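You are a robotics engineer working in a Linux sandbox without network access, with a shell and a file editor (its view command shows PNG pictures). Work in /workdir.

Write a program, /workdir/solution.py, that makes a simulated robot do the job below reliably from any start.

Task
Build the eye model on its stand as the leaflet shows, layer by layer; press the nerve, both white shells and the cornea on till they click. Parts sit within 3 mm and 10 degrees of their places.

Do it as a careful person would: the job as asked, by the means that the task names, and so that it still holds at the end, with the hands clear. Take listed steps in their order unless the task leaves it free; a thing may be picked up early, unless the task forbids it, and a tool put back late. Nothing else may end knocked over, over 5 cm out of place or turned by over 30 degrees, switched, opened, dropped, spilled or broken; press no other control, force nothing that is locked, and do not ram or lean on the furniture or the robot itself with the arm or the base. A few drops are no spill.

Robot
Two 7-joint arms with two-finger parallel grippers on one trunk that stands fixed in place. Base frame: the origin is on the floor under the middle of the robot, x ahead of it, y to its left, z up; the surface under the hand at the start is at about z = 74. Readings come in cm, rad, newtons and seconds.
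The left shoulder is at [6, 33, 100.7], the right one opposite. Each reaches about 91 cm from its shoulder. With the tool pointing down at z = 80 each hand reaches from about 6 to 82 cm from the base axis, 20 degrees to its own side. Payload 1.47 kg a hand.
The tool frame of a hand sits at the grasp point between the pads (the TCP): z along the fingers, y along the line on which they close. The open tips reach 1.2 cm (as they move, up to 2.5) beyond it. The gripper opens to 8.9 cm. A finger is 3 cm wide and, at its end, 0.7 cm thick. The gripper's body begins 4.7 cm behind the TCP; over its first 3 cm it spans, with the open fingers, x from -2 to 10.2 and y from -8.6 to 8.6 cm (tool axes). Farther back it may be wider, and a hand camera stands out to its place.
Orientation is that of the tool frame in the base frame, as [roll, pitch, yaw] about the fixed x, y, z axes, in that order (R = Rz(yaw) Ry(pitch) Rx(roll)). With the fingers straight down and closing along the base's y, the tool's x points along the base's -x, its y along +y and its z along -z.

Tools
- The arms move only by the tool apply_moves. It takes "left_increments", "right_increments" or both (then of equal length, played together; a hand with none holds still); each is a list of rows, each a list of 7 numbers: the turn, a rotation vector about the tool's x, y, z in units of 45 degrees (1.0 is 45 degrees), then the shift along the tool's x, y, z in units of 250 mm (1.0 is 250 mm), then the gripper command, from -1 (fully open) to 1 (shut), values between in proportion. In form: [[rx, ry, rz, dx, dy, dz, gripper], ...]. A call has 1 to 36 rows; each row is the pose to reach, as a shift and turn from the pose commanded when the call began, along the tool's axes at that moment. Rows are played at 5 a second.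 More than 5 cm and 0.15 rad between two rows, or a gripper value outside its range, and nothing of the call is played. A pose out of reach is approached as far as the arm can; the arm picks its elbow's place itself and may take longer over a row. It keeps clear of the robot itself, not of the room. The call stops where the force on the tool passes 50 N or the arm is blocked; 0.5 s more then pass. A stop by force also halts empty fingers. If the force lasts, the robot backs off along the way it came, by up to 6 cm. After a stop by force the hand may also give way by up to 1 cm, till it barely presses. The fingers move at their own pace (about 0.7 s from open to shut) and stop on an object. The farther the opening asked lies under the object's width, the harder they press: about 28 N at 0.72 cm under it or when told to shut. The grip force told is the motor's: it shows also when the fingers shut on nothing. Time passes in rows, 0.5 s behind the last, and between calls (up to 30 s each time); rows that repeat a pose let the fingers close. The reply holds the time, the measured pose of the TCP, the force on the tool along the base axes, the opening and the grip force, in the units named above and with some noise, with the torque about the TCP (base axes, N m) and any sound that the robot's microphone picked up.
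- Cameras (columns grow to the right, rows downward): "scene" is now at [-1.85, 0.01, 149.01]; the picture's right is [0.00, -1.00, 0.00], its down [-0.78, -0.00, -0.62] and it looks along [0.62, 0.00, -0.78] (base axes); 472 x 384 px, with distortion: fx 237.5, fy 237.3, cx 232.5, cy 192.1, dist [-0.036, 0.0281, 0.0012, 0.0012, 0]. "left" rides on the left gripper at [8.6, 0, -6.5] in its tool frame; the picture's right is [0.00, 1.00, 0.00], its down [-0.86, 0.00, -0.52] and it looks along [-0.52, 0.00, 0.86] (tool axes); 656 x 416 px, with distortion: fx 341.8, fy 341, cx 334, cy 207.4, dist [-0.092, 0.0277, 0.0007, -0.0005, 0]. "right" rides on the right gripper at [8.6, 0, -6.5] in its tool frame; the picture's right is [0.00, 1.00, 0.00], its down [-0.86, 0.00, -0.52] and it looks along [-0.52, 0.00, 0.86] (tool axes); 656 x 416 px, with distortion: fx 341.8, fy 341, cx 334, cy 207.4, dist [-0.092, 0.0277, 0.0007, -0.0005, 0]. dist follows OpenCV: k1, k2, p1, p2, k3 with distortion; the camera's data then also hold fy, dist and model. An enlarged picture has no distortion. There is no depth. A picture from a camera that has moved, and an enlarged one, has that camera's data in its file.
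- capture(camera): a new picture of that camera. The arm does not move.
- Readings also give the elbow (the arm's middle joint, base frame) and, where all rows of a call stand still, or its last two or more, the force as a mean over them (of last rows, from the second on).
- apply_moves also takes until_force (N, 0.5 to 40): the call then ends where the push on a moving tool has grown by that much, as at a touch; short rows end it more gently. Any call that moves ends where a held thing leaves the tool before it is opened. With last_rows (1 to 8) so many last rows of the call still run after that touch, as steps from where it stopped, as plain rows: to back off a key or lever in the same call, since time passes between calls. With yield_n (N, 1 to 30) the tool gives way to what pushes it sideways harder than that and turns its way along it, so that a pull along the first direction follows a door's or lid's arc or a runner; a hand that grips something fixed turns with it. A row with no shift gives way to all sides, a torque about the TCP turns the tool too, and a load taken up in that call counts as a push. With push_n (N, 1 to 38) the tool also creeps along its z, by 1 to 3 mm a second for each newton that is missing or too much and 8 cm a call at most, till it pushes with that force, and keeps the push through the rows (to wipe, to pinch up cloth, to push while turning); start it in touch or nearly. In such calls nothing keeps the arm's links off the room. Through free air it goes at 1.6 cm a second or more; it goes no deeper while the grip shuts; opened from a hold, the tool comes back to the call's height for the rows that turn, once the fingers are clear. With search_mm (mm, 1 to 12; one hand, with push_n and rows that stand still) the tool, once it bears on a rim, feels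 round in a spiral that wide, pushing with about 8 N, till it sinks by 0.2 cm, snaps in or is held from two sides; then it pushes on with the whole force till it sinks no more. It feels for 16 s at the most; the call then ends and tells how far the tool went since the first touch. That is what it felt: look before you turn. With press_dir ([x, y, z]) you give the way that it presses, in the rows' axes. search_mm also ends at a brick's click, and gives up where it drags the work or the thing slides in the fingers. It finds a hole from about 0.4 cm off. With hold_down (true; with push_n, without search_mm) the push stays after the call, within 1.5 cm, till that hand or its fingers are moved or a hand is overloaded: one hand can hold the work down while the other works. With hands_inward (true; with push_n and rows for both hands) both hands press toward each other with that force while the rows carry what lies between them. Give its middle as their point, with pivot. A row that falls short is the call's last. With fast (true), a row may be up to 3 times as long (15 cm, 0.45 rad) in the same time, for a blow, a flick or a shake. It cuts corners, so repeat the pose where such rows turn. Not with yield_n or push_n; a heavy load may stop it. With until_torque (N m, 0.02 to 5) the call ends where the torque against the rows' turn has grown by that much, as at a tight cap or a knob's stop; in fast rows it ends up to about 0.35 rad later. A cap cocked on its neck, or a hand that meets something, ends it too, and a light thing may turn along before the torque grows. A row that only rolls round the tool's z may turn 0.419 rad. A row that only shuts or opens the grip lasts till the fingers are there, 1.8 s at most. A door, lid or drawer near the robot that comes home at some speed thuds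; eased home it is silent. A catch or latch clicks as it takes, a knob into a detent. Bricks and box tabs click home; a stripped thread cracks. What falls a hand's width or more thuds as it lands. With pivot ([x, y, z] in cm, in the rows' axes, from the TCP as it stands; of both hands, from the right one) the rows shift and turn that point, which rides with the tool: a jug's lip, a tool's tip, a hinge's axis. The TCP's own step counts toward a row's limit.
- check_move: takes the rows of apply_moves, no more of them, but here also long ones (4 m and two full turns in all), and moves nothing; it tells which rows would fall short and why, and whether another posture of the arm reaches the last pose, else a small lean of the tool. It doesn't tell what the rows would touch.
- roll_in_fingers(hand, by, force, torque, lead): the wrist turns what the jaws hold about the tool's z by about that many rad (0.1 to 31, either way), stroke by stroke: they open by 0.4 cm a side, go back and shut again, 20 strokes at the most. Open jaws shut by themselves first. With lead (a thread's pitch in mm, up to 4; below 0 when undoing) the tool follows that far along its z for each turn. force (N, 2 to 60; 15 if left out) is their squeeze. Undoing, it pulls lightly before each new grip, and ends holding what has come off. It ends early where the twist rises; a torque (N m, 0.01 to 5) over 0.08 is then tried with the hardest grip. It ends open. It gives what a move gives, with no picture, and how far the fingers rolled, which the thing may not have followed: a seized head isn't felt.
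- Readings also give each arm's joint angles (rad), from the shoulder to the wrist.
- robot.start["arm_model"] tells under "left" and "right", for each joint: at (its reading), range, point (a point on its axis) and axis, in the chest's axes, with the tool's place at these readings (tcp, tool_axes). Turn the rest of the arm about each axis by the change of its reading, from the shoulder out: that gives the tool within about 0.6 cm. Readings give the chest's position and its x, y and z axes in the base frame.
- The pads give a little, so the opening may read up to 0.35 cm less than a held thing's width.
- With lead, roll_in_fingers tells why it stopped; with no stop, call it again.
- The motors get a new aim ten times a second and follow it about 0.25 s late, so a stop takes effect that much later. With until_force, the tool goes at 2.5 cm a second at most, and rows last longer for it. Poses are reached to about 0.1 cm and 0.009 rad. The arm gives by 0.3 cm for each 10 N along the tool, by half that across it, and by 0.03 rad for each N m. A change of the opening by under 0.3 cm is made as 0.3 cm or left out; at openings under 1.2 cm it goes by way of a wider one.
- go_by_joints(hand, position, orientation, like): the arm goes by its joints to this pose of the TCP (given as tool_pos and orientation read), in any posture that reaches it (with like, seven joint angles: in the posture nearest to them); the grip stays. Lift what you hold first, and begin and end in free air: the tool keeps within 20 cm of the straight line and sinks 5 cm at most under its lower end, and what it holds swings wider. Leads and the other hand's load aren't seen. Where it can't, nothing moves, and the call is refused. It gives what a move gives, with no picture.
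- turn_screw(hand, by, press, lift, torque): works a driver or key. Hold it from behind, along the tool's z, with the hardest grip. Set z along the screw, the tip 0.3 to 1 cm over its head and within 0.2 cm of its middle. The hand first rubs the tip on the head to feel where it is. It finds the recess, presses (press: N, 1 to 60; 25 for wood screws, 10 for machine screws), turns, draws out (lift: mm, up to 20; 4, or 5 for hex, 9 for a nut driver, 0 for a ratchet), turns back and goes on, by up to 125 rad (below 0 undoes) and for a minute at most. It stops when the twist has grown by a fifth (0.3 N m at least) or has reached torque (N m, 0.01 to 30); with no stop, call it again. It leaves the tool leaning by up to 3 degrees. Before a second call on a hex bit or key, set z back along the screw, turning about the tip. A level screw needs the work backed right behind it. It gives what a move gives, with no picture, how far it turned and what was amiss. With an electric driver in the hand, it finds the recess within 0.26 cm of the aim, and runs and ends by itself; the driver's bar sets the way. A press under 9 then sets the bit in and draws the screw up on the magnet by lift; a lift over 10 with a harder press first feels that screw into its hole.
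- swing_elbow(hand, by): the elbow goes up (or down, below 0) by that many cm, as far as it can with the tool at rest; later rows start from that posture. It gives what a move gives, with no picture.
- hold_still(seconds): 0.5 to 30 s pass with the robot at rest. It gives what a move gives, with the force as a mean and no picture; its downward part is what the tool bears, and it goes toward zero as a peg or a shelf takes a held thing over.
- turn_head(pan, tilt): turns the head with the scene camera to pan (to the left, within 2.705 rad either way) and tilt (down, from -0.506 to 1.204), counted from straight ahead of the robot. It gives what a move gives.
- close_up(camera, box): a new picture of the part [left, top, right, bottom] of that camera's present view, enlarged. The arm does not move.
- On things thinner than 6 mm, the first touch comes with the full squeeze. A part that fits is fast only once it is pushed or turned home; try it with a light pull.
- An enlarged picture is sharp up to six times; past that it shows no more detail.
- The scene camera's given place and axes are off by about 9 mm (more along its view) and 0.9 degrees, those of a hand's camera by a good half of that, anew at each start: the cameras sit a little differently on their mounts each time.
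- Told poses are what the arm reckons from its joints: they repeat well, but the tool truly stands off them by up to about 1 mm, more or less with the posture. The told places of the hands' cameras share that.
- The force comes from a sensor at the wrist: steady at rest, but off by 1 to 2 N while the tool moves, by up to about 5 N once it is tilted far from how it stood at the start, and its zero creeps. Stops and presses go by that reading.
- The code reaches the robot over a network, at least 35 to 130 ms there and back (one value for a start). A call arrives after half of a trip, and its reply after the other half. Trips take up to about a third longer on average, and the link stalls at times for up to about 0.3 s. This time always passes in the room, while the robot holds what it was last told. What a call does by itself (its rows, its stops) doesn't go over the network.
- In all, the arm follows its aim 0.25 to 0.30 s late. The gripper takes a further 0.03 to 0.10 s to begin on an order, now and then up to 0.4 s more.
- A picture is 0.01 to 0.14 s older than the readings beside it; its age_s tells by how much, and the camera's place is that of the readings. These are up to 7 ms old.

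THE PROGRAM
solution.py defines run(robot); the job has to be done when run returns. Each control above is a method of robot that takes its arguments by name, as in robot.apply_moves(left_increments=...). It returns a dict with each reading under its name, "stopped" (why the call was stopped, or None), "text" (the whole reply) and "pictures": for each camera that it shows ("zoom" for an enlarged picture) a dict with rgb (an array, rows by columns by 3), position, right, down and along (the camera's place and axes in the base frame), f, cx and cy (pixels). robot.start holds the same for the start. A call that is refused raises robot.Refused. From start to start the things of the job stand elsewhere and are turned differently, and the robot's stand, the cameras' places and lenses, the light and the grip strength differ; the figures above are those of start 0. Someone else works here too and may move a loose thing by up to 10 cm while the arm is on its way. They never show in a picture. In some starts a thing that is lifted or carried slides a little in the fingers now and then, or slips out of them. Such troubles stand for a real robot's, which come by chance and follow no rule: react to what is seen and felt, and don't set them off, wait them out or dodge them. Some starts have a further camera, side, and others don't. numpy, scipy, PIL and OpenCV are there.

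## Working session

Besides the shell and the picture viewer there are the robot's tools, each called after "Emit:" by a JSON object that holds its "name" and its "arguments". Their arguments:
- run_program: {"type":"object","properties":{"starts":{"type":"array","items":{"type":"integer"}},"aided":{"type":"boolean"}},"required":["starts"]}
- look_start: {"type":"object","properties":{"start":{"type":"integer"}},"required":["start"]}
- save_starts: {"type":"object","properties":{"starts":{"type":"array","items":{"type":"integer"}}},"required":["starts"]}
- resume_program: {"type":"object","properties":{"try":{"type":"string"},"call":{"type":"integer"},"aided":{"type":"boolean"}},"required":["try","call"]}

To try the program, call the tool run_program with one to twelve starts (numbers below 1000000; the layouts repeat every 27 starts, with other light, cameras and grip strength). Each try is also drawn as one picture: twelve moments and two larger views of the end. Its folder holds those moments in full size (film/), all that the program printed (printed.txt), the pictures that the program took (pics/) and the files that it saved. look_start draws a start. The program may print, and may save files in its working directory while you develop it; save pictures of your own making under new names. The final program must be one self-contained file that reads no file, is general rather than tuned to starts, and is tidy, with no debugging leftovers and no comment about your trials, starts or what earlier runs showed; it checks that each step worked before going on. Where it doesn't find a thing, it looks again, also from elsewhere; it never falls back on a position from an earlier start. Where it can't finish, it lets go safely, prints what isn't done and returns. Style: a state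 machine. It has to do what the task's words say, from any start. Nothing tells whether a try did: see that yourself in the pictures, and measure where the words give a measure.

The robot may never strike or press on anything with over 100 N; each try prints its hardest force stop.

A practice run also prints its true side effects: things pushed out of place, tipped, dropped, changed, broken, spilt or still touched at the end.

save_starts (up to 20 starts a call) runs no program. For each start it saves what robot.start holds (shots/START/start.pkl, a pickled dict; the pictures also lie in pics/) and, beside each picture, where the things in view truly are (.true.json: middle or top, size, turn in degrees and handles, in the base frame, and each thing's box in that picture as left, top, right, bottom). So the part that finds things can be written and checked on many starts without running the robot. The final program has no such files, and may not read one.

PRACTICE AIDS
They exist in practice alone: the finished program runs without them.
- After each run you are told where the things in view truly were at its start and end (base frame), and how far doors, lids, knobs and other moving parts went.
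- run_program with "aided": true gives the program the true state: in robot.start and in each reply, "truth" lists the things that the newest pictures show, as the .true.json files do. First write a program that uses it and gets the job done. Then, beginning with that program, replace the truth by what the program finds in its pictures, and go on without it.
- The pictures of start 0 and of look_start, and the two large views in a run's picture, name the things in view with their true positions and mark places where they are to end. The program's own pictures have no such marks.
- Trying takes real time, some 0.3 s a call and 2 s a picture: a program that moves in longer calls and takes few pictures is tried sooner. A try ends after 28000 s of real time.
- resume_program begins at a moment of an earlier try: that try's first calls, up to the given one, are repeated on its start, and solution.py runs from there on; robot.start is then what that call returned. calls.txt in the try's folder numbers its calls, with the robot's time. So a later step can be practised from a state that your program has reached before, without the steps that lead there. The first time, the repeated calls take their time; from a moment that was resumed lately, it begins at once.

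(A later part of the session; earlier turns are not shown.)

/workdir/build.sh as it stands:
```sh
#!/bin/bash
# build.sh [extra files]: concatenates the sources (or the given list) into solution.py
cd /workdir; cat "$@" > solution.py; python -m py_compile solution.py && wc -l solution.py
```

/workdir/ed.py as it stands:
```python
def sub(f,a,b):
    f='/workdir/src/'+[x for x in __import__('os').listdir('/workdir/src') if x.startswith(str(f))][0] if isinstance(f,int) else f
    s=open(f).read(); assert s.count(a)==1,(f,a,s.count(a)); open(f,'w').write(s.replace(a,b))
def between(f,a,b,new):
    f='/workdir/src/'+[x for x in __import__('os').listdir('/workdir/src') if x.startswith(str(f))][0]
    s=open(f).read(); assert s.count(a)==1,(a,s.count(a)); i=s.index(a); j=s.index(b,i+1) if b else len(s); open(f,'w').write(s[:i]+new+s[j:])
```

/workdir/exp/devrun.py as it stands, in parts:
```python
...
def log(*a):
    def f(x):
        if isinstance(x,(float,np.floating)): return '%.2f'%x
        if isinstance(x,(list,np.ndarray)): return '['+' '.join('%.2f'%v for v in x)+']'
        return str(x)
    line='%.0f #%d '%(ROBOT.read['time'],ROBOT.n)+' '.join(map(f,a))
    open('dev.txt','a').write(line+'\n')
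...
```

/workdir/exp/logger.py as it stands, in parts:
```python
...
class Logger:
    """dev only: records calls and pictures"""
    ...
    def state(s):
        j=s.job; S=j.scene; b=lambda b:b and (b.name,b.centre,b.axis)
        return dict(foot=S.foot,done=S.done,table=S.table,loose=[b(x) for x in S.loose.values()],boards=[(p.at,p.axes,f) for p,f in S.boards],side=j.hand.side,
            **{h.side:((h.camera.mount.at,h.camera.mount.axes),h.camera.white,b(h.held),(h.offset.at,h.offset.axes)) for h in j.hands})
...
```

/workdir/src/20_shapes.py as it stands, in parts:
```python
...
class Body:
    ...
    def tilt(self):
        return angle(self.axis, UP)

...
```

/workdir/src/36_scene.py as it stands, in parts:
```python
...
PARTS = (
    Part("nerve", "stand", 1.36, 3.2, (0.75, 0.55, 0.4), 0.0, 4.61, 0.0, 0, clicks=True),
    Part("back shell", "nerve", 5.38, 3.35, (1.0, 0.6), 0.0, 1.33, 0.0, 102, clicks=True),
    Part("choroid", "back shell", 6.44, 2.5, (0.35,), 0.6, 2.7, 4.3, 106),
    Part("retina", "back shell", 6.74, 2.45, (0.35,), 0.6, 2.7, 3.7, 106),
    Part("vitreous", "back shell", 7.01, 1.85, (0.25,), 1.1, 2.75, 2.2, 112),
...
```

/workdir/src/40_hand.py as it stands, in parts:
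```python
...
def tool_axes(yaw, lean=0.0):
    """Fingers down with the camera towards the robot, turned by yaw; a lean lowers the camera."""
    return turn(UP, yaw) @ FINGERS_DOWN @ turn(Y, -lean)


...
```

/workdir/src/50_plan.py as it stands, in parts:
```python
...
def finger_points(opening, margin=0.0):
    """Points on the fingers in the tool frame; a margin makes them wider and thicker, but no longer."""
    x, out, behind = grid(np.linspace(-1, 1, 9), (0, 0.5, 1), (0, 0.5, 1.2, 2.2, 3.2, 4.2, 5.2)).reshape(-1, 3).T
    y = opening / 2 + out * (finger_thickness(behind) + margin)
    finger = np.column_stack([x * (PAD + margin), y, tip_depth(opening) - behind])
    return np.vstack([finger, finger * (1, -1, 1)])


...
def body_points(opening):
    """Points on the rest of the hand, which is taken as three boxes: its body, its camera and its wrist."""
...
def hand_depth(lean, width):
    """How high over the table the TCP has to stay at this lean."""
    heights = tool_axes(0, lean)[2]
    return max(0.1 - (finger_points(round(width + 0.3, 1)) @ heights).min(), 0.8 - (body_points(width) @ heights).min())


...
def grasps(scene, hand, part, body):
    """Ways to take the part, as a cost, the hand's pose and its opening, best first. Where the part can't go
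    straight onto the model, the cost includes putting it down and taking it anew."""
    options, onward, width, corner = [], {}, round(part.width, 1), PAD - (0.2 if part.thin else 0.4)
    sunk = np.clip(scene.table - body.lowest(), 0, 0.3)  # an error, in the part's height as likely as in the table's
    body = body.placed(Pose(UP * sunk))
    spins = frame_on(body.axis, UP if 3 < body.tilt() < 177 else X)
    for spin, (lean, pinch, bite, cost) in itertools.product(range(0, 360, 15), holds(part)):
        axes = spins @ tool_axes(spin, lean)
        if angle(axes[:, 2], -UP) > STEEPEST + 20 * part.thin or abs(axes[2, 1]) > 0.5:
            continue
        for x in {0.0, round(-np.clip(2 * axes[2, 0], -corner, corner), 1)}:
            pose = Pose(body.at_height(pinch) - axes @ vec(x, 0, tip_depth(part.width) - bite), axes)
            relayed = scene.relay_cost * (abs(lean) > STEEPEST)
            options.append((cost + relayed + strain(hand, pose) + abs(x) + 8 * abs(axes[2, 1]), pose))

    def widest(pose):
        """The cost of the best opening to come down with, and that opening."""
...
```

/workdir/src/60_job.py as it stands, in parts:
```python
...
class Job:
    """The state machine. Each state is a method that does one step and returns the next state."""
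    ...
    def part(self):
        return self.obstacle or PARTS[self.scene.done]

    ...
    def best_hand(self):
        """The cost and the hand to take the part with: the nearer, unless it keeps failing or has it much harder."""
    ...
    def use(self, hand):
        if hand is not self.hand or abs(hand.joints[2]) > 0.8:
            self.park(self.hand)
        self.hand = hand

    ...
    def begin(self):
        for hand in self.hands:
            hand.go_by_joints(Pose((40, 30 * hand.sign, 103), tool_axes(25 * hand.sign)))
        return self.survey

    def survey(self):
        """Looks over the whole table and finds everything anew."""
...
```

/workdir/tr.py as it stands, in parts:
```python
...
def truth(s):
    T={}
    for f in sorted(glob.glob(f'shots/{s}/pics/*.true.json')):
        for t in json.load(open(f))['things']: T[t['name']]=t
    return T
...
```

```bash
cd /workdir && cat exp/irisflip.py && cat t44.py && cat irisflow.sh && cat src/36_scene.py
```

```text
# dev only: turns parts upside down, then lets the program right them
def drive(job,part,righting):
    job.obstacle=part; job.visits.clear(); job.turns.clear(); job.misses=0
    if part.name not in job.scene.loose: job.survey(); return False
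    c,h=job.best_hand(); job.use(h); state=job.inspect; n=0
    while state.__name__ not in ('choose','review') and n<12:
        log('>',state.__name__,job.hand.side); n+=1; job.visits[0,state.__name__]+=1
        if righting and state.__name__=='pick' and job.scene.loose[part.name].tilt()<35: return True
        try: state=state()
        except Slipped: state=job.recover
        except (Stuck,ROBOT.Refused) as e: log('STUCK',repr(e)[:200]); state=job.regroup
    return False
def run(robot):
    global ROBOT,unrest,holds
    ROBOT=robot=Logger(robot); job=robot.job=Job(robot); u0,h0=unrest,holds
    try:
        job.begin(); job.survey(); g=np.random.default_rng(int(abs(robot.start['left_tool_pos'][0]*1000)))
        for k in [7,7,7]:
            p=PARTS[k]; L=45 if k<5 else 20
            unrest=lambda part,tilt:3*max(109-tilt,0); holds=lambda part:[(L,0.4,b,0) for L in (-70,-75) for b in (.2,.4)]
            log('INVERT',p.name); drive(job,p,False); unrest,holds=u0,h0; job.obstacle=None; job.visits.clear(); job.survey()
            for a in range(4):
                log('RIGHT',p.name,a,'true tilt',ROBOT.truth[p.name]['tilt'])
                if drive(job,p,True): break
            log('RESULT',p.name,a,'true tilt',ROBOT.truth[p.name]['tilt'])
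    except Exception:
        import traceback; print(traceback.format_exc()[-700:]); log(traceback.format_exc())
from t14 import *
rng=np.random.default_rng(int(sys.argv[1]))
for run in RUNS5[int(sys.argv[1])::4]:
    for name in ('iris',):
        S=scene5(run); t1=time.time(); H=[FH(Link(R),s) for s in HANDS]
        k=[p.name for p in PARTS].index(name); p=PARTS[k]; S.done=k
        for q in PARTS[:k]: del S.loose[q.name]
        c=free_places(S,H[rng.integers(2)],p)[rng.integers(4)][1]
        b=Body(name,c,-UP); S.loose[name]=Body(name,c+UP*(74-b.lowest()),-UP)
        print(run[9:],*story(S,p,H,True),'%.0fs'%(time.time()-t1),flush=True)
#!/bin/bash
for d in runs/$1_start*; do echo -n "== $d"; awk '/INVERT/{printf "\nI: "} /RIGHT/{printf "| R(t%s) ", $NF} /RESULT/{printf "=> %s", $NF} / shut /{printf "s%s ", $6} /SLIPPED/{printf "SLIP "} /STUCK/{printf "STUCK "} /put down/{printf "put(z%s d%s) ", $11, $13} / > survey/{printf "sv "} / inspect iris/{printf "i(%s,t%s) ", $7, $NF} /Traceback/{printf "TB "}' $d/dev.txt | tr -d ']' | cut -c1-420; echo; done
# ---------------------------------------------------------------- what is where

class Part:
    """How a part is handled. Its bottom ends at seat over the table, centred on the guide. The pads pinch it
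    at height pinch and reach past that by one of the bites. It may be let go as high as drop over its seat.
    It is pressed down at height press_at, with the fingers press_opening apart. Let go on the table,
    it rights itself from tilts of up to safe_tilt."""

    def __init__(self, name, guide, seat, pinch, bites, drop, press_at, press_opening, safe_tilt, clicks=False):
        self.name, self.guide, self.seat, self.pinch, self.bites, self.drop = name, guide, seat, pinch, bites, drop
        self.press_at, self.press_opening, self.safe_tilt, self.clicks = press_at, press_opening, safe_tilt, clicks
        self.shape = SHAPES[name]
        self.width, self.thin = 2 * self.shape.radius, self.shape.height < 0.5


PARTS = (
    Part("nerve", "stand", 1.36, 3.2, (0.75, 0.55, 0.4), 0.0, 4.61, 0.0, 0, clicks=True),
    Part("back shell", "nerve", 5.38, 3.35, (1.0, 0.6), 0.0, 1.33, 0.0, 102, clicks=True),
    Part("choroid", "back shell", 6.44, 2.5, (0.35,), 0.6, 2.7, 4.3, 106),
    Part("retina", "back shell", 6.74, 2.45, (0.35,), 0.6, 2.7, 3.7, 106),
    Part("vitreous", "back shell", 7.01, 1.85, (0.25,), 1.1, 2.75, 2.2, 112),
    Part("lens", "back shell", 9.51, 0.5, (0.25,), 0.3, 0.93, 0.0, 72),
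    Part("ring", "lens", 9.8, 0.6, (0.4, 0.25), 0.2, 0.9, 2.5, 72),
    Part("iris", "ring", 10.5, 0.25, (0.2,), 0.4, 0.4, 0.0, 72),
    Part("front shell", "back shell", 8.78, 0.3, (0.15,), 0.1, 2.63, 2.0, 62, clicks=True),
    Part("cornea", "front shell", 11.09, 0.55, (0.2,), 0.1, 1.36, 0.0, 72, clicks=True),
)
NERVE = PARTS[0]
SHAPES.update({f"model {count}": Stack([("stand", 0)] + [(part.name, part.seat) for part in PARTS[:count]])
               for count in range(len(PARTS) + 1)})
RELAY_COST = 25.0  # the cost of putting a part down to take it anew; it grows each time that is done
# Parts of a clear colour are looked for first, so that the white and the glassy ones aren't mistaken for them.
PLAINEST_FIRST = ("nerve", "choroid", "retina", "iris", "ring", "front shell", "back shell", "vitreous", "lens", "cornea")


class Scene:
    """The table, the boards, the stand with what is built on it, the loose parts, and the height of all else."""

    def __init__(self):
        self.table, self.foot, self.done, self.relay_cost = 74.0, None, 0, RELAY_COST
        self.boards, self.loose, self.doubts = [], {}, []
        self.heights = np.zeros(MAP.shape[:2])
        self.bare = self.in_front = np.zeros(MAP.shape[:2], bool)

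    def on_stand(self, name, height=0.0):
        return Body(name, self.foot + UP * (height + SHAPES[name].height / 2))

    def seat(self, part):
        return self.on_stand(part.name, part.seat)

    def guide(self, part):
        return next(body for body in self.built() if body.name == part.guide)

    def model(self):
        return self.on_stand(f"model {self.done}")

    def built(self):
        return [] if self.foot is None else [self.on_stand("stand"), *map(self.seat, PARTS[:self.done])]

    def others(self, name=None):
        return [body for body in (*self.built(), *self.loose.values()) if body.name != name]

    def is_on_model(self, body):
        return norm(level(body.centre - self.foot)) < 2.5

    def room(self, points, without=None):
        """How far the nearest of the points is from anything but the part named."""
        height = self.heights[map_index(points)]
        over = points[:, 2] - self.table - height
        room = np.where(height > 0, over / 2, over).min()
        for pose, fixtures in self.boards:
            local = pose.inverse() @ points[points[:, 2] < self.table + 5]
            if len(local):
                out = np.abs(local[:, :2]) - BOARD[:2]
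                room = min(room, np.maximum(out.max(1), local[:, 2]).min())
                for x, y, outer, inner, top in fixtures:
                    r = np.hypot(local[:, 0] - x, local[:, 1] - y)
                    room = min(room, np.maximum(np.maximum(r - outer, inner - r) - 0.2, local[:, 2] - top).min())
        for body in ([] if self.foot is None else [self.model()]) + list(self.loose.values()):
            near = points[((points - body.centre) ** 2).sum(1) < (body.shape.reach + 3) ** 2]
            if len(near) and body.name != without:
                room = min(room, body.distance(near).min())
        return float(min(room, 3.0))

    def chart(self, views):
        """Maps the bare table and the height of what is neither table nor kit."""
        bare, points = bare_map(views, self.table), map_points(self.table)
        gaps = [(np.abs((pose.inverse() @ points)[..., :2]) - BOARD[:2]).max(2) for pose, _ in self.boards]
        from_kit = np.min(gaps + [distances(body.centre) - body.shape.reach for body in self.others()], 0)
        tall, low = heights_of_the_rest(bare, from_kit)
        self.heights, self.in_front = np.maximum(tall, low), tall < 3
        self.bare = bare & (from_kit > 0) & (np.abs(MAP[..., 1]) < 40)

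    def shun(self, body, leeway):
        """Marks all places as taken to which the body may have been moved."""
        near = distances(body.centre) < body.shape.radius + leeway
        self.heights, self.bare = np.maximum(self.heights, near * body.shape.height), self.bare & ~near

    def find_model(self, views):
        """Looks for the stand all over the table; tells whether it was found."""
        name, best = f"model {self.done}", 0.45
        for place in candidates("stand", views, self.table):
            found = search(Body(name, level(place) + UP * (self.table + SHAPES[name].height / 2)), views, 2.0, 0)
            log('model', found.centre, found.support)  #dev
            if found.support > best and abs(found.lowest() - self.table) < 2.5:
                best, self.foot = found.support, found.at_height(0)
            if best > 0.6:
                break
        return best > 0.45

    def track_model(self, views, others=()):
        """Brings the model's place up to date; tells whether it is still about there."""
        found = search(self.model(), views, 1.0, 0, others)
        log('track', found.centre - self.model().centre, found.support)  #dev
        if found.support > 0.4:
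            self.foot = found.at_height(0)
        return found.support > 0.4

    def credit(self, body, views):
        """How much speaks for a fitted part, from 0 to 1: its edges, how fully it is seen, its colour,
        its being upright, and its not reaching into the table or the model."""
        shown, shares = [0.0], []
        for view in views:
            shown.append(share_seen(body, view, [] if self.is_on_model(body) else [self.model()]))
            if shown[-1] > 0.55:
                points = facing_grid(view, body.centre, 0.7 * body.shape.radius, 0.1)[0]
                shares.append(likeness(body.name, cv2.blur(hues(view, points), (3, 3))).mean())
        looks = body.support * min(max(shown) / 0.8, 1) * min(2 * np.mean(shares or [0]), 1)
        off_model = (self.model().distance(body.surface()) > -0.45).mean() ** 3
        return looks * (1 - body.tilt() / 600) * np.clip(1.8 + body.lowest() - self.table, 0, 1) * off_model

    def may_be_printed(self, body, views):
        """Whether the body's middle is seen only against something tall, as the pictures on the leaflet are."""
        rays = [body.centre - view.eye for view in views if view.shows(body.centre)]
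        return not any(self.in_front[map_index(body.centre + ray * (self.table - body.centre[2]) / ray[2])] for ray in rays)

    def find_parts(self, views, names):
        """Looks for the parts all over the table. A far place counts for less, as does one that has proved wrong.
        The boards' thicker pegs look like the lens."""
        pegs = [Body("lens", pose @ vec(x, y, 0)) for pose, fixtures in self.boards
                for x, y, radius, _, _ in fixtures if 0.7 < radius < 1.2]
        likely = self.in_front * np.clip(1.7 - distances(self.foot) / 50, 0.4, 1)
        for name in sorted(names, key=PLAINEST_FIRST.index):
            places = candidates(name, views, self.table, likely)
            if self.done < len(PARTS) and name == PARTS[self.done].name:
                places.append(self.seat(PARTS[self.done]).centre)
            best = 0.25
            for place in places:
                body = search(Body(name, place), views, 1.2 + SHAPES[name].radius / 2.2, 180)
                if name == "vitreous" and body.lowest() < self.table - 0.7:
                    body = max(body, turned(body, -UP, views), key=lambda one: self.credit(one, views))
                away = norm(level(body.centre - self.foot))
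                taken = away > 1 and any(
                    norm(level(other.centre - body.centre)) < 0.8 * max(other.shape.radius, body.shape.radius)
                    for other in self.others("stand") if other.name != name)
                doubts = sum(doubt.name == name and norm(doubt.centre - body.centre) < 1.5 for doubt in self.doubts + pegs)
                doubts += 2 * (away > 1 and self.may_be_printed(body, views))
                worth = self.credit(body, views) * 0.7 ** doubts * min(1.2 - away / 150, 1)
                if worth > best and not taken:
                    best, self.loose[name] = worth, body
                if best > 0.7:
                    break
            log('found', name, best, name in self.loose and error(self.loose[name]))  #dev
```

```bash
cd /workdir && cat src/10_geometry.py src/40_hand.py && cat exp/logger.py exp/devrun.py
```

```text
"""Builds the eye model on its stand.

The hand cameras find the stand and the parts by fitting their known shapes to the edges in the pictures.
A state machine (Job) then takes the parts in the leaflet's order. It measures each one from close by, picks it up,
measures it again in the fingers, lowers it into its seat, presses it till it clicks if it is one that does,
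and looks at how it sits before it turns to the next.
"""

import collections
import copy
import functools
import heapq
import itertools

import cv2
import numpy as np
from numpy.lib.stride_tricks import sliding_window_view
from scipy.spatial.transform import Rotation

# ---------------------------------------------------------------- geometry (cm, base frame)

X, Y, UP = np.eye(3)
HANDS = ("left", "right")


def vec(*values):
    return np.array(values, float)


def norm(v):
    return float(np.linalg.norm(v))


def unit(v):
    return v / np.maximum(np.linalg.norm(v, axis=-1, keepdims=True), 1e-12)


def rotation(rotvec):
    return cv2.Rodrigues(np.asarray(rotvec, float))[0]


def rotvec(matrix):
    return Rotation.from_matrix(matrix).as_rotvec()


def turn(axis, degrees):
    return rotation(unit(axis) * np.radians(degrees))


def angle(a, b):
    return float(np.degrees(np.arccos(np.clip(unit(a) @ unit(b), -1, 1))))


def square_to(v, axis):
    """The unit vector along what is left of v across the axis."""
    rest = v - axis * (v @ axis)
    if norm(rest) < 1e-6:
        rest = np.cross(axis, X if abs(axis[0]) < 0.9 else Y)
    return unit(rest)


def swing(a, b):
    """The least rotation that takes direction a to direction b."""
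    return turn(np.cross(a, square_to(b, a)), angle(a, b))


def frame_on(axis, towards=X):
    """Axes (as columns) with z along the axis and x on the given side."""
    x = square_to(towards, axis)
    return np.column_stack([x, np.cross(axis, x), axis])


def level(v):
    return vec(v[0], v[1], 0)


def heading(v):
    return float(np.degrees(np.arctan2(v[1], v[0])))


def grid(*ranges):
    return np.stack(np.meshgrid(*ranges, indexing="ij"), -1)


class Pose:
    """A frame: its origin and its axes as columns. With @ it places points, frames and bodies."""

    def __init__(self, at=(0, 0, 0), axes=np.eye(3)):
        self.at, self.axes = np.array(at, float), np.array(axes, float)

    def __matmul__(self, other):
        if isinstance(other, np.ndarray):
            return self.at + other @ self.axes.T
        return other.placed(self)

    def placed(self, frame):
        return Pose(frame @ self.at, frame.axes @ self.axes)

    def inverse(self):
        return Pose(-self.at @ self.axes, self.axes.T)

    def shifted(self, by):
        return Pose(self.at + by, self.axes)

    def turned(self, rotate, about):
        return Pose(about + rotate @ (self.at - about), rotate @ self.axes)


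# ---------------------------------------------------------------- the hands

FINGERS_DOWN = np.diag([-1.0, 1.0, -1.0])
TIDY_POSTURE = [0.1, -0.3, 0.0, 2.2, 0.0, 1.2, -2.6]


def tool_axes(yaw, lean=0.0):
    """Fingers down with the camera towards the robot, turned by yaw; a lean lowers the camera."""
    return turn(UP, yaw) @ FINGERS_DOWN @ turn(Y, -lean)


class Slipped(Exception):
    """What a hand held has left its fingers."""


class Stuck(Exception):
    """An arm has met something, or finds no way on from where it is."""


class Link:
    """The robot's controls. It keeps the newest readings, and whether a click was heard."""

    def __init__(self, robot):
        self.robot, self.readings, self.clicked = robot, robot.start, False

    def call(self, control, **arguments):
        reply = getattr(self.robot, control)(**arguments)
        self.clicked |= any(word in str(reply.get("heard")) for word in ("snap", "click"))
        if "left_tool_pos" in reply:
            self.readings = reply
        return reply


class Hand:
    """One arm. Poses are those of the fingers, as the hand's camera reports them. What it holds is in its own frame."""

    def __init__(self, link, side):
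        self.link, self.side, self.sign = link, side, 1 if side == "left" else -1
        self.start = link.robot.start
        self.shoulder = vec(*self.start["chest position"]) + self.start["arm_model"][side]["point"][0]
        self.camera, self.offset, self.asked, self.held, self.stopped = Camera(), Pose(), WIDEST, None, None

    def _read(self, name):
        return self.link.readings[f"{self.side}_{name}"]

    @property
    def told(self):
        return Pose(self._read("tool_pos"), Rotation.from_euler("xyz", self._read("orientation")).as_matrix())

    @property
    def pose(self):
        return self.told @ self.offset

    @property
    def opening(self):
        return self._read("opening")

    @property
    def force(self):
        return vec(*self._read("ft_force"))

    @property
    def joints(self):
        return self._read("joint angles")

    def _view(self, picture, held=None):
        view = View(picture, self.camera, self.opening, held)
        self.offset = self.told.inverse() @ view.tool
        return view

    def look(self):
        return self._view(self.link.call("capture", camera=self.side)["pictures"][self.side], self.held)

    def outlook(self, pose):
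        """The camera's field of view in that pose."""
        view = View(self.start["pictures"][self.side], self.camera, self.opening)
        view.tool = pose
        return view

    def zoom(self, body, margin):
        """An enlarged picture of the body and of what lies round it."""
        wide = self.outlook(self.pose)
        across = frame_on(unit(body.centre - wide.eye))[:, :2].T * (body.shape.reach + margin)
        middle = wide.project(body.centre)
        half = max(np.linalg.norm(wide.project(body.centre + np.vstack([across, -across])) - middle, axis=1).max(), 20)
        middle = np.clip(middle, 0, wide.size)
        box = np.concatenate([np.maximum(middle - half, 0), np.minimum(middle + half, wide.size)])
        return self._view(self.link.call("close_up", camera=self.side, box=box.tolist())["pictures"]["zoom"])

    def winding(self, pose):
        """How far the wrist is rolled from its stop (0 to 360 degrees), and the tool's lean as a rotation vector."""
        lean = swing(-UP, pose.axes[:, 2])
        yaw = heading(-lean.T @ pose.axes[:, 0])
        return self.sign * (yaw - self._bearing(pose.at, lean)) % 360, rotvec(lean)

    def spare_reach(self, pose):
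        """How much farther the wrist could go from the shoulder."""
        along = pose.axes[:, 2]
        arm = pose.at - 24.68 * along - self.shoulder
        return 64.87 - np.hypot(arm @ along, norm(np.cross(arm, along)) - 7.6)

    def wrist_bend(self, pose):
        """How far the tool is bent down from the line of the forearm, as a sine. Near 0 the wrist flips over."""
        arm = pose.at - 24.68 * pose.axes[:, 2] - self.shoulder
        out = unit(level(arm))
        arm -= 7.6 * square_to(out, pose.axes[:, 2])
        length = np.clip(norm(arm), 6, 65)
        pitch = np.arccos((length ** 2 + 314) / (70.2 * length)) - np.arctan2(arm[2], arm @ out) + 0.22
        return -pose.axes[:, 2] @ (out * np.sin(pitch) + UP * np.cos(pitch))

    def _bearing(self, at, lean):
        return heading(at + 25 * lean[:, 2] - self.shoulder)

    def path(self, goals, step, degrees):
        """Poses through the goals. The wrist rolls the way round that stays off its stop."""
        at, (wound, lean) = self.pose.at, self.winding(self.pose)
        wound += 360 * round((180 + np.degrees(self.joints[6]) - wound) / 360)
        poses = []
        for goal in goals:
            goal_wound, goal_lean = self.winding(goal)
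            if abs(goal_wound - wound) > 335:
                goal_wound -= np.copysign(360, goal_wound - wound)
            start_yaw = self._bearing(at, rotation(lean)) + self.sign * wound
            goal_yaw = self._bearing(goal.at, rotation(goal_lean)) + self.sign * goal_wound
            swept = abs(goal_yaw - start_yaw) + np.degrees(norm(goal_lean - lean))
            count = int(max(norm(goal.at - at) / step, swept / degrees)) + 1
            for k in np.arange(1, count + 1) / count:
                axes = rotation(lean + k * (goal_lean - lean)) @ tool_axes(start_yaw + k * (goal_yaw - start_yaw))
                poses.append(Pose(at + k * (goal.at - at), axes))
            at, wound, lean = goal.at, goal_wound, goal_lean
        return poses

    def _rows(self, poses, openings=None):
        rows, turned, from_here = [], np.zeros(3), self.pose.inverse()
        for pose, opening in zip(poses, openings or [self.asked] * len(poses)):
            step = from_here @ pose
            short = rotvec(step.axes)
            turned = min((short, short - 2 * np.pi * unit(short)), key=lambda way: norm(way - turned))
            grip = float(np.clip(1 - 2 * opening / WIDEST, -1, 1))
            rows.append([*(turned / (np.pi / 4)).tolist(), *(step.at / 25).tolist(), grip])
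        return {self.side + "_increments": rows}

    def _move(self, control, **arguments):
        self.stopped = self.link.call(control, **arguments)["stopped"]
        if self.held and ("left the tool" in str(self.stopped) or self.opening < 2 * self.held.shape.radius - 0.65):
            raise Slipped
        return not self.stopped

    def _play(self, poses, openings=None, **options):
        return self._move("apply_moves", **self._rows(poses, openings), **options)

    def reaches(self, *goals):
        reply = self.link.call("check_move", **self._rows(self.path(goals, 30, 40)))
        return not any("fall short" in key for key in reply)

    def is_at(self, goal):
        return norm(self.pose.at - goal.at) < 0.4 and norm(rotvec(self.pose.axes.T @ goal.axes)) < 0.04

    def go(self, *goals, step=4.0, **options):
        """Moves through the goals; tells whether the last one was reached."""
        poses = self.path(goals, step, 8.0)
        while poses:
            if not self._play(poses[:22], **options):
                return False
            poses = poses[22:]
            if poses and norm(poses[0].at - self.pose.at) > step + 0.6:
                return False
        return self.is_at(goals[-1])

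    def withdraw(self, goal):
        """Leaves a place where the hand may have been pressing, so that one move may not be enough."""
        return any(self.go(goal, step=1.5) for _ in range(3))

    def go_by_joints(self, goal):
        try:
            return self._move("go_by_joints", hand=self.side, position=goal.at.tolist(), like=TIDY_POSTURE,
                              orientation=Rotation.from_matrix(goal.axes).as_euler("xyz").tolist())
        except self.link.robot.Refused:
            return self.go(goal)

    def set_fingers(self, opening):
        """Opens or shuts the fingers gently."""
        self.asked = float(np.clip(opening, 0, WIDEST))
        count = int(np.clip(abs(self.asked - self.opening) / 0.32, 1, 8))
        openings = np.linspace(self.opening, self.asked, count + 1)[1:].tolist() + [self.asked]
        self._play([self.pose] * len(openings), openings)

    def bear_down(self, force, rest, depth):
        """Pushes down harder and harder, up to that force, a click or that depth, then eases off again.
        Rest is the force read in free air. The hand gives way to what pushes it sideways."""
        give, inward, was_clicked = 0.03, unit(level(self.shoulder - self.pose.at)), self.link.clicked
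        floor, self.stopped = self.pose.at[2] - depth, None
        for aim in (force, 1.0):
            for _ in range(14):
                felt, height = self.force - rest, self.pose.at[2]
                missing = aim - felt[2]
                over = height < floor or self.link.clicked != was_clicked or self.stopped
                if (missing < 0.8 or over) if aim == force else missing > -1.5:
                    break
                down = give * min(missing, max((52 - felt[2]) / 5, 2))
                step = 0.015 * level(felt) + down * (0.25 * inward - UP)
                self._play([self.pose.shifted(step * k) for k in (1 / 3, 2 / 3, 1)])
                gained = (self.force - rest - felt)[2]
                if abs(gained) > 1.5:
                    give = np.clip((down + self.pose.at[2] - height) / gained, 0.025, min(0.085, 1.7 * give))
                log(' bear', self.force - rest, self.pose.at, give * 100, self.link.clicked, self.stopped)  #dev

    def meets_a_hold(self, rest):
        """Lifts what is held a little; tells whether it pulls back, and then lowers the hand again."""
        for _ in range(8):
            self._play([self.pose.shifted(UP * 0.1)] * 2)
            log(' pull', self.force - rest, self.pose.at)  #dev
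            if (rest - self.force)[2] > 3.5:
                self.bear_down(0.9, rest, 0.3)
                return True
        return False

    def feel_for_hole(self):
        """Feels round with a light push till what the hand holds sinks in."""
        self._play([self.pose] * 4, push_n=10, search_mm=4, press_dir=(-UP @ self.pose.axes).tolist())


import pickle, time
np.set_printoptions(suppress=True, linewidth=200, precision=2)
class Logger:
    """dev only: records calls and pictures"""
    def __init__(s, robot):
        s.r=robot; s.start=robot.start; s.Refused=robot.Refused; s.tag=''; s.f=open('log.pkl','wb'); s.n=0; s.read={k:v for k,v in robot.start.items() if k not in('pictures','text')}
        pickle.dump(dict(call='start',reply=robot.start),s.f); s.truth={}; s.note(robot.start)
    def note(s,r):
        for t in r.get('truth') or []: s.truth[NAMES.get(t['name'],t['name'])]=t
    def state(s):
        j=s.job; S=j.scene; b=lambda b:b and (b.name,b.centre,b.axis)
        return dict(foot=S.foot,done=S.done,table=S.table,loose=[b(x) for x in S.loose.values()],boards=[(p.at,p.axes,f) for p,f in S.boards],side=j.hand.side,
            **{h.side:((h.camera.mount.at,h.camera.mount.axes),h.camera.white,b(h.held),(h.offset.at,h.offset.axes)) for h in j.hands})
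    def __getattr__(s,name):
        def call(**kw):
            r=getattr(s.r,name)(**kw); s.n+=1; s.note(r)
            if 'left_tool_pos' in r: s.read={k:v for k,v in r.items() if k not in('pictures','text')}
            pickle.dump(dict(state=s.state(),call=name,n=s.n,kw=kw,reply=dict(r),tag=s.tag,read=s.read),s.f); s.f.flush()
            return r
        return call
NAMES={'model stand':'stand','choroid cup':'choroid','retina cup':'retina','vitreous body':'vitreous','model lens':'lens','ciliary ring':'ring','iris disc':'iris','optic nerve':'nerve','back sclera shell':'back shell','front sclera shell':'front shell','cornea':'cornea'}



ROBOT=None
def log(*a):
    def f(x):
        if isinstance(x,(float,np.floating)): return '%.2f'%x
        if isinstance(x,(list,np.ndarray)): return '['+' '.join('%.2f'%v for v in x)+']'
        return str(x)
    line='%.0f #%d '%(ROBOT.read['time'],ROBOT.n)+' '.join(map(f,a))
    open('dev.txt','a').write(line+'\n')
def error(body):
    t=ROBOT.truth.get(body.name)
    return 'at [%.1f %.1f %.1f] t%.0f '%(*body.centre,body.tilt())+('err [%.2f %.2f %.2f] tilt %s'%(*(body.centre-t['centre']),t['tilt']) if t else '')
def run(robot):
    global ROBOT
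    ROBOT=robot=Logger(robot)
    robot.job=Job(robot)
    try: robot.job.run()
    except Exception:
        import traceback; print(traceback.format_exc()[-700:]); log(traceback.format_exc())
```

```bash
cd /workdir && cp -r src src_ctx10a && python - <<'E'
from ed import *
sub(50,"STEEPEST + 20 * part.thin","STEEPEST + 14 * part.thin")
sub(50,'''    """How high over the table the TCP has to stay at this lean."""
    heights = tool_axes(0, lean)[2]
    return max(0.1 - (finger_points(round(width + 0.3, 1)) @ heights).min(), 0.8 - (body_points(width) @ heights).min())
''','''    """How high over the table the TCP has to stay at this lean. The back of the hand needs the wider berth."""
    heights, berth = tool_axes(0, lean)[2], 0.8 if lean > 0 else 2.0
    return max(0.1 - (finger_points(round(width + 0.3, 1)) @ heights).min(), berth - (body_points(width) @ heights).min())
''')
sub(36,'''0.4, 0.4, 0.0, 72),''','''0.4, 0.4, 0.0, 77),''')
E
./build.sh src/*.py exp/logger.py exp/devrun.py; head -30 t14.py; (timeout 500 python t44.py 0 & timeout 500 python t44.py 1; wait)
```

```text
2000 solution.py
from dev import *
import dev
st=pickle.load(open('shots/0/start.pkl','rb'))
class R: start=st
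P5=pickle.load(open('poses5.pkl','rb'))
def scene5(run):
    import os
    f=f'/tmp/scene_{run}.pkl'
    if not os.path.exists(f):
        views,cams,T=load5(run); W=whiten(views,cams)
        S=Scene(); S.find_model(W); S.boards=find_boards(W,74,S.foot); S.loose={p.name:Body(p.name,*P5[run,p.name][:2]) for p in PARTS}; S.chart(W)
        pickle.dump((S.foot,[(p.at,p.axes,x) for p,x in S.boards],S.heights,S.bare),open(f,'wb'))
    S=Scene(); S.foot,B,S.heights,S.bare=pickle.load(open(f,'rb')); S.boards=[(Pose(a,x),k) for a,x,k in B]
    S.loose={p.name:Body(p.name,*P5[run,p.name][:2]) for p in PARTS}
    return S
class FH(Hand):
    at=Pose((42,0,100),tool_axes(0))
    pose=property(lambda s:s.at)
    opening=property(lambda s:s.op)
def settle(p,b):
    ax=unit(level(b.axis)) if p is NERVE else UP if b.tilt()<p.safe_tilt else -UP
    n=Body(p.name,level(b.centre),ax); return Body(p.name,n.centre+UP*(74-n.lowest()),ax)
def story(S,p,H,always=False):
    o=[]
    for k in range(4):
        b=S.loose[p.name]; h,far=sorted(H,key=lambda h:norm(h.shoulder-b.centre)); g=next(grasps(S,h,p,b),None)
        gain=(g[0] if g else 170)-3-.6*(norm(far.shoulder-b.centre)-norm(h.shoulder-b.centre))
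        if gain>0:
            g2=next(grasps(S,far,p,b),None)
            if g2 and g2[0]<gain: g,h=g2,far
27 iris: l t180 c78 -70@-105 put c38 +35@45 t75 d0.5 (45 7); l t0 c16 -0@0 place c2 -0@0 9s
28 iris: l t180 c71 -70@60 put c32 +35@45 t75 d0.5 (48 6); l t0 c17 -0@0 place c2 -0@0 10s
32 iris: l t180 c72 -70@-120 put c38 +35@-150 t75 d0.5 (59 10); l t0 c17 -0@0 place c2 -0@0 9s
31 iris: l t180 c71 -70@45 put c32 +35@45 t75 d0.5 (47 5); l t0 c17 -0@0 place c2 -0@0 10s
37 iris: r t180 c71 -70@-45 put c38 +35@-165 t75 d0.5 (56 -28); r t0 c17 -0@0 place c2 -0@0 8s
38 iris: l t180 c71 -70@45 put c32 +35@45 t75 d0.5 (45 5); l t0 c17 -0@0 place c2 -0@0 10s
```

```bash
cd /workdir && ./irisflow.sh 029; cat src/32_fit.py | sed -n 150,257p
```

```text
== runs/029_start1013
I: i(1.00,t0) s0.16 i(0.88,t28) s-0.14 put(z-0.29 d0.37) | R(t180) i(-1.00,t180) s1.10 i(-1.00,t180) s1.19 i(-1.00,t180) s1.14 i(-1.00,t180) s1.04 i(-1.00,t180) s1.11 i(-1.00,t180) s1.11 | R(t180) i(-1.00,t180) s1.21 i(-1.00,t180) s1.12 i(-1.00,t180) s1.17 i(-1.00,t180) s1.06 i(-1.00,t180) s1.06 i(-1.00,t180) s1.13 | R(t180) i(-1.00,t180) s1.14 i(-1.00,t180) s1.15 i(-1.00,t180) s1.13 i(-1.00,t180) s1.12 i(-1.00,t180)
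I: i(-1.00,t180) STUCK sv | R(t180) i(-1.00,t180) s1.07 i(-1.00,t180) s0.99 i(-1.00,t180) s1.11 i(-1.00,t180) s-0.02 put(z0.39 d3.59) | R(t67) i(-0.96,t67) sv | R(t67) i(-1.00,t67) s0.52 i(-1.00,t67) s0.60 i(-1.00,t67) s0.57 i(-1.00,t67) s0.58 i(-1.00,t67) s0.52 i(-1.00,t67) s0.55 | R(t67) i(-1.00,t67) s0.53 i(-1.00,t67) s0.52 i(-1.00,t67) s0.53 i(-1.00,t67) s0.57 i(-1.00,t67) s0.53 i(-1.00,t67) s0.56 => 67
I: i(-1.00,t67) STUCK sv | R(t67) i(-1.00,t67) s0.45 i(-1.00,t67) s0.50 i(-1.00,t67) s0.52 i(-1.00,t67) s0.53 i(-1.00,t67) s0.56 i(-1.00,t67) s0.51 | R(t67) i(-1.00,t67) s0.59 i(-1.00,t67) s0.57 i(-1.00,t67) s0.56 i(-1.00,t67) s0.54 i(-1.00,t67) s0.58 i(-1.00,t67) s0.63 | R(t67) i(-1.00,t67) s0.58 i(-1.00,t67) s0.59 i(-1.00,t67) s0.57 i(-1.00,t67) s0.53 i(-1.00,t67) s0.53 i(-1.00,t67) s0.58 | R(t67) i(-1.00,t67) s0.5

== runs/029_start1017
I: i(1.00,t0) s0.06 put(z-0.34 d0.03) | R(t180) i(-1.00,t180) s0.83 i(-1.00,t180) s0.92 i(-1.00,t180) s0.87 i(-1.00,t180) s0.91 i(-1.00,t180) s0.89 i(-1.00,t180) s0.95 | R(t180) i(-1.00,t180) s0.88 i(-1.00,t180) s1.01 i(-1.00,t180) s0.22 i(-1.00,t180) s1.02 i(-1.00,t180) s0.75 i(-1.00,t180) s0.86 | R(t180) i(-1.00,t180) s0.18 i(-1.00,t180) s0.21 i(-1.00,t180) s0.94 i(-1.00,t180) s0.85 i(-1.00,t180) s1.07 i(-1.00,t180
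I: i(-1.00,t180) STUCK sv | R(t180) i(-1.00,t180) s0.57 i(-1.00,t180) s0.11 i(-1.00,t180) s1.00 i(-1.00,t180) s0.93 i(-1.00,t180) s0.99 i(-1.00,t180) s1.04 | R(t180) i(-1.00,t180) s0.89 i(-1.00,t180) s0.91 i(-1.00,t180) s0.84 i(-1.00,t180) s0.77 i(-1.00,t180) s0.74 i(-1.00,t180) s0.96 | R(t180) i(-1.00,t180) s0.89 i(-1.00,t180) s1.02 i(-1.00,t180) s0.90 i(-1.00,t180) s0.88 i(-1.00,t180) s0.88 i(-1.00,t180) s1.09 | R(
I: i(-1.00,t180) STUCK sv | R(t180) i(-1.00,t180) s0.80 i(-1.00,t180) s0.93 i(-1.00,t180) s1.01 i(-1.00,t180) s0.80 i(-1.00,t180) s0.97 i(-1.00,t180) s0.99 | R(t180) i(-1.00,t180) s1.10 i(-1.00,t180) s0.88 i(-1.00,t180) s0.87 i(-1.00,t180) s0.88 i(-1.00,t180) s0.83 i(-1.00,t180) s0.82 | R(t180) i(-1.00,t180) s1.05 i(-1.00,t180) s1.03 i(-1.00,t180) s0.97 i(-1.00,t180) s0.18 i(-1.00,t180) s0.92 i(-1.00,t180) s0.75 | R(

== runs/029_start1018
I: i(1.00,t0) s0.69 i(1.00,t0) s0.57 i(1.00,t0) s0.72 i(1.00,t0) s0.64 i(1.00,t0) s0.65 i(1.00,t0) s0.50 | R(t0) i(1.00,t0) => 0
I: i(1.00,t0) s0.07 put(z-0.27 d0.48) | R(t180) i(-1.00,t180) s0.56 i(-1.00,t180) s0.54 i(-1.00,t180) s0.60 i(-1.00,t180) s0.63 i(-1.00,t180) s0.58 i(-1.00,t180) s0.65 | R(t180) i(-1.00,t180) s0.63 i(-1.00,t180) s0.64 i(-1.00,t180) s0.58 i(-1.00,t180) s0.56 i(-1.00,t180) s0.57 i(-1.00,t180) s0.59 | R(t180) i(-1.00,t180) s0.62 i(-1.00,t180) s0.53 i(-1.00,t180) s0.62 i(-1.00,t180) s0.59 i(-1.00,t180) s0.55 i(-1.00,t180
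I: i(-1.00,t180) STUCK sv | R(t180) i(-1.00,t180) s0.50 i(-1.00,t180) s0.57 i(-1.00,t180) s0.52 i(-1.00,t180) s0.66 i(-1.00,t180) s0.61 i(-1.00,t180) s0.56 | R(t180) i(-1.00,t180) s0.61 i(-1.00,t180) s0.63 i(-1.00,t180) s0.62 i(-1.00,t180) s0.62 i(-1.00,t180) s0.65 i(-1.00,t180) s0.57 | R(t180) i(-1.00,t180) s0.51 i(-1.00,t180) s0.65 i(-1.00,t180) s0.59 i(-1.00,t180) s0.66 i(-1.00,t180) s0.55 i(-1.00,t180) s0.55 | R(

== runs/029_start1020
I: i(1.00,t0) s0.12 put(z-0.30 d0.42) | R(t90) i(-0.01,t90) s-0.03 put(z0.97 d0.23) | R(t0) i(1.00,t0) => 0
I: i(1.00,t0) s0.80 i(1.00,t0) s0.99 i(1.00,t0) s0.93 i(1.00,t0) s0.76 i(1.00,t0) s0.77 i(1.00,t0) s0.91 | R(t0) i(1.00,t0) => 0
I: i(1.00,t0) s0.81 i(1.00,t0) s0.93 i(1.00,t0) s1.01 i(1.00,t0) s1.03 i(1.00,t0) s0.86 i(1.00,t0) s0.96 | R(t0) i(1.00,t0) => 0


    def best_fit(starts):
        fits = [fit(body, views, others, (0.15, 0.15, 0.12, 0.1, 0.08), (0.4, 8 if degrees else 0.1)) for body in starts]
        return max(fits, key=lambda body: body.merit - abs(body.merit) * angle(body.axis, guess.axis) / (4 * degrees + 9))

    tilted = []
    for body in ranked(directions_near(guess.axis, min(degrees, 90) if guess.name in REVERSIBLE else degrees)):
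        apart = all(angle(body.axis, other.axis) > 14 for other in tilted)
        turned_over = body.tilt() > 140 and all(other.tilt() <= 140 for other in tilted)
        if degrees and (len(tilted) < 3 and apart or turned_over):
            tilted.append(body)
    best = best_fit([guess, *ranked([guess.axis]), *(ranked(directions_near(body.axis, 6, 3))[0] for body in tilted)])
    if 0.3 < best.support < 0.75:  # it may have settled on neighbouring edges
        best = best_fit(best.placed(Pose(0.17 * way)) for way in (0 * X, X, Y, -X, -Y))
    if best.name in REVERSIBLE and best.axis @ guess.axis < 0:
        best.axis = -best.axis
    if best.name == "vitreous" and all((view.eye - best.centre) @ best.axis < 2 for view in views):
        # With its flat top out of sight it is a plain ball: either it lies on that top, or it is held as before.
        best = turned(best, -UP if degrees == 180 else guess.axis, views, others)
    return best


def glint(body, view):
    """How much the brightest small spot near the body's middle stands out."""
    points = facing_grid(view, body.centre, 0.9, 0.03)[0]
    spots = cv2.morphologyEx(np.log(view.sample(points)).mean(2), cv2.MORPH_TOPHAT, np.ones((11, 11)))
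    return spots[np.linalg.norm(points - body.centre, axis=2) < 0.6].max()


def streaked_side_up(iris, views, others):
    """The iris with its axis out of its front, which is streaked where the back is plain."""
    view = max(views, key=lambda one: abs(unit(one.eye - iris.centre) @ iris.axis) * share_seen(iris, one, others))
    face = iris.axis * np.sign((view.eye - iris.centre) @ iris.axis)
    spins = np.arange(0.7, 1.2, 0.06)[:, None] * np.exp(2j * np.pi * np.arange(120) / 120)
    points = np.dstack([spins.real, spins.imag, np.full(spins.shape, iris.shape.height / 2)]) @ frame_on(face).T
    shade = np.log(view.sample(iris.centre + points)).mean((0, 2))
    streaked = np.median(np.abs(2 * shade - np.roll(shade, 3) - np.roll(shade, -3))) > 0.045
    iris = copy.copy(iris)
    iris.axis = face if streaked else -face
    return iris


def turned(body, axis, views, others=()):
    """A glass part with this axis instead, and with about the same outline."""
    return fit(Body(body.name, body.centre + GLASS[body.name] * (body.axis - axis), axis), views, others, slack=(0.4, 1))


def right_way_up(body, views, others):
    """Some parts have much the same outline either way up. But from close by only the upright
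    vitreous body shows the rim of its flat top, and only the cornea's dome mirrors the lamps."""
    if body.name == "iris":
        return streaked_side_up(body, views, others)
    if body.name == "vitreous":
        ball = turned(body, -UP, views, others)
        return ball if ball.support > body.support + 0.08 else body
    if body.name == "cornea" and abs(body.axis[2]) > 0.9:
        dome_up = max(glint(body, view) for view in views) > 0.13
        return body if dome_up == (body.axis[2] > 0) else turned(body, -body.axis, views, others)
    return body


def calibrate(camera, finger_views, body=None, body_views=(), reaches=FINE):
    """Finds the camera's mount from the fingers and from a body that stood still for several views."""
    fingers = finger_edges()
    prior = 1 / np.concatenate([[0.6] * 3, [0.015] * 3, [1.0] * 3, [0.005] * 3, [0.012] * 3 * len(body_views)]) ** 2
    for reach in reaches:
        normal, wish = np.diag(prior), np.zeros(len(prior))
        wish[:6] = prior[:6] * np.concatenate([CAMERA.at - camera.mount.at, rotvec(CAMERA.axes @ camera.mount.axes.T)])
        for k, view in enumerate([*body_views, *finger_views]):
            on_body = k < len(body_views)
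            if on_body:
                points, tangents, _ = seen_edges(body, view, ())
            else:
                points, tangents = view.tool @ fingers[0], fingers[1] @ view.tool.axes.T
            if len(points) < 8:
                continue
            across, miss, clearness = view.find_edges(points, tangents, False, reach)
            slopes = np.zeros((len(points), len(prior)))
            slopes[:, :6] = -np.hstack([across @ view.tool.axes, np.cross(points - view.eye, across) @ view.tool.axes])
            if on_body:
                slopes[:, 6:12] = np.hstack([across, np.cross(points - body.centre, across)])
                slopes[:, 12 + 3 * k:15 + 3 * k] = across
            weighted = slopes.T * clearness ** 2 / (1 + (miss / max(reach / 5, 0.015)) ** 2) / 0.03 ** 2
            normal += weighted @ slopes
            wish += weighted @ miss
        step = np.linalg.solve(normal, wish)
        camera.mount = Pose(camera.mount.at + step[:3], rotation(step[3:6]) @ camera.mount.axes)
        if body_views:
            body = Body(body.name, body.centre + step[6:9], body.axis)
    return body


def calibrate_roughly(camera, views):
    """Tries all small shifts of the camera for the one that puts the fingers on edges of the pictures."""
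    points, tangents = finger_edges()
    across = unit(np.cross(tangents, points - CAMERA.at)) * 0.06
    camera.mount = CAMERA
    for cell in (0.12, 0.04):
        steps = np.arange(-12, 13) * cell if cell > 0.1 else np.arange(-3, 4) * cell
        shifts = grid(steps, steps, steps * 1.2).reshape(-1, 3) @ CAMERA.axes.T
        spots, score = points[::4] - shifts[:, None], 0
        for view in views:
            one, other = (view.sample(view.tool @ (spots + side * across[::4])) for side in (1, -1))
            score = score + np.tanh(2 * np.abs(np.log(one / other).mean(2))).sum(1)
        camera.mount = camera.mount.shifted(shifts[score.argmax()])
    calibrate(camera, views, reaches=(0.2, 0.15, 0.12, 0.1))
```

```bash
cd /workdir && cat > exp/irisflip.py <<'E'
# dev only: turns the iris upside down, then lets the program right it
class Enough(Exception): pass
def drive(job,part,righting):
    job.obstacle=part; job.visits.clear(); job.turns.clear()
    if part.name not in job.scene.loose: job.survey(); return False
    c,h=job.best_hand(); job.use(h); state=job.inspect; n=0
    while state.__name__ not in ('choose','review') and n<9:
        log('>',state.__name__,job.hand.side); n+=1; job.visits[0,state.__name__]+=1
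        if job.misses>=3 or ROBOT.n>420: raise Enough
        if righting and state.__name__=='pick' and job.scene.loose[part.name].tilt()<35: return True
        try: state=state()
        except Slipped: state=job.recover
        except (Stuck,ROBOT.Refused) as e: log('STUCK',repr(e)[:200]); state=job.regroup
    job.misses=0
    return False
def run(robot):
    global ROBOT,unrest,holds
    ROBOT=robot=Logger(robot); job=robot.job=Job(robot); u0,h0=unrest,holds
    try:
        job.begin(); job.survey()
        for k in [7,7]:
            p=PARTS[k]
            unrest=lambda part,tilt:3*max(104-tilt,0); holds=lambda part:[(-70,0.4,b,0) for b in (.2,.4)]
            log('INVERT',p.name); drive(job,p,False); unrest,holds=u0,h0; job.obstacle=None; job.visits.clear()
            for a in range(3):
                log('RIGHT',p.name,a,'true tilt',ROBOT.truth[p.name]['tilt'])
                if drive(job,p,True): break
            log('RESULT',p.name,a,'true tilt',ROBOT.truth[p.name]['tilt'])
    except Enough: log('RESULT gave up')
    except Exception:
        import traceback; print(traceback.format_exc()[-700:]); log(traceback.format_exc())
E
./build.sh src/*.py exp/logger.py exp/devrun.py exp/irisflip.py
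```

```text
2031 solution.py
```

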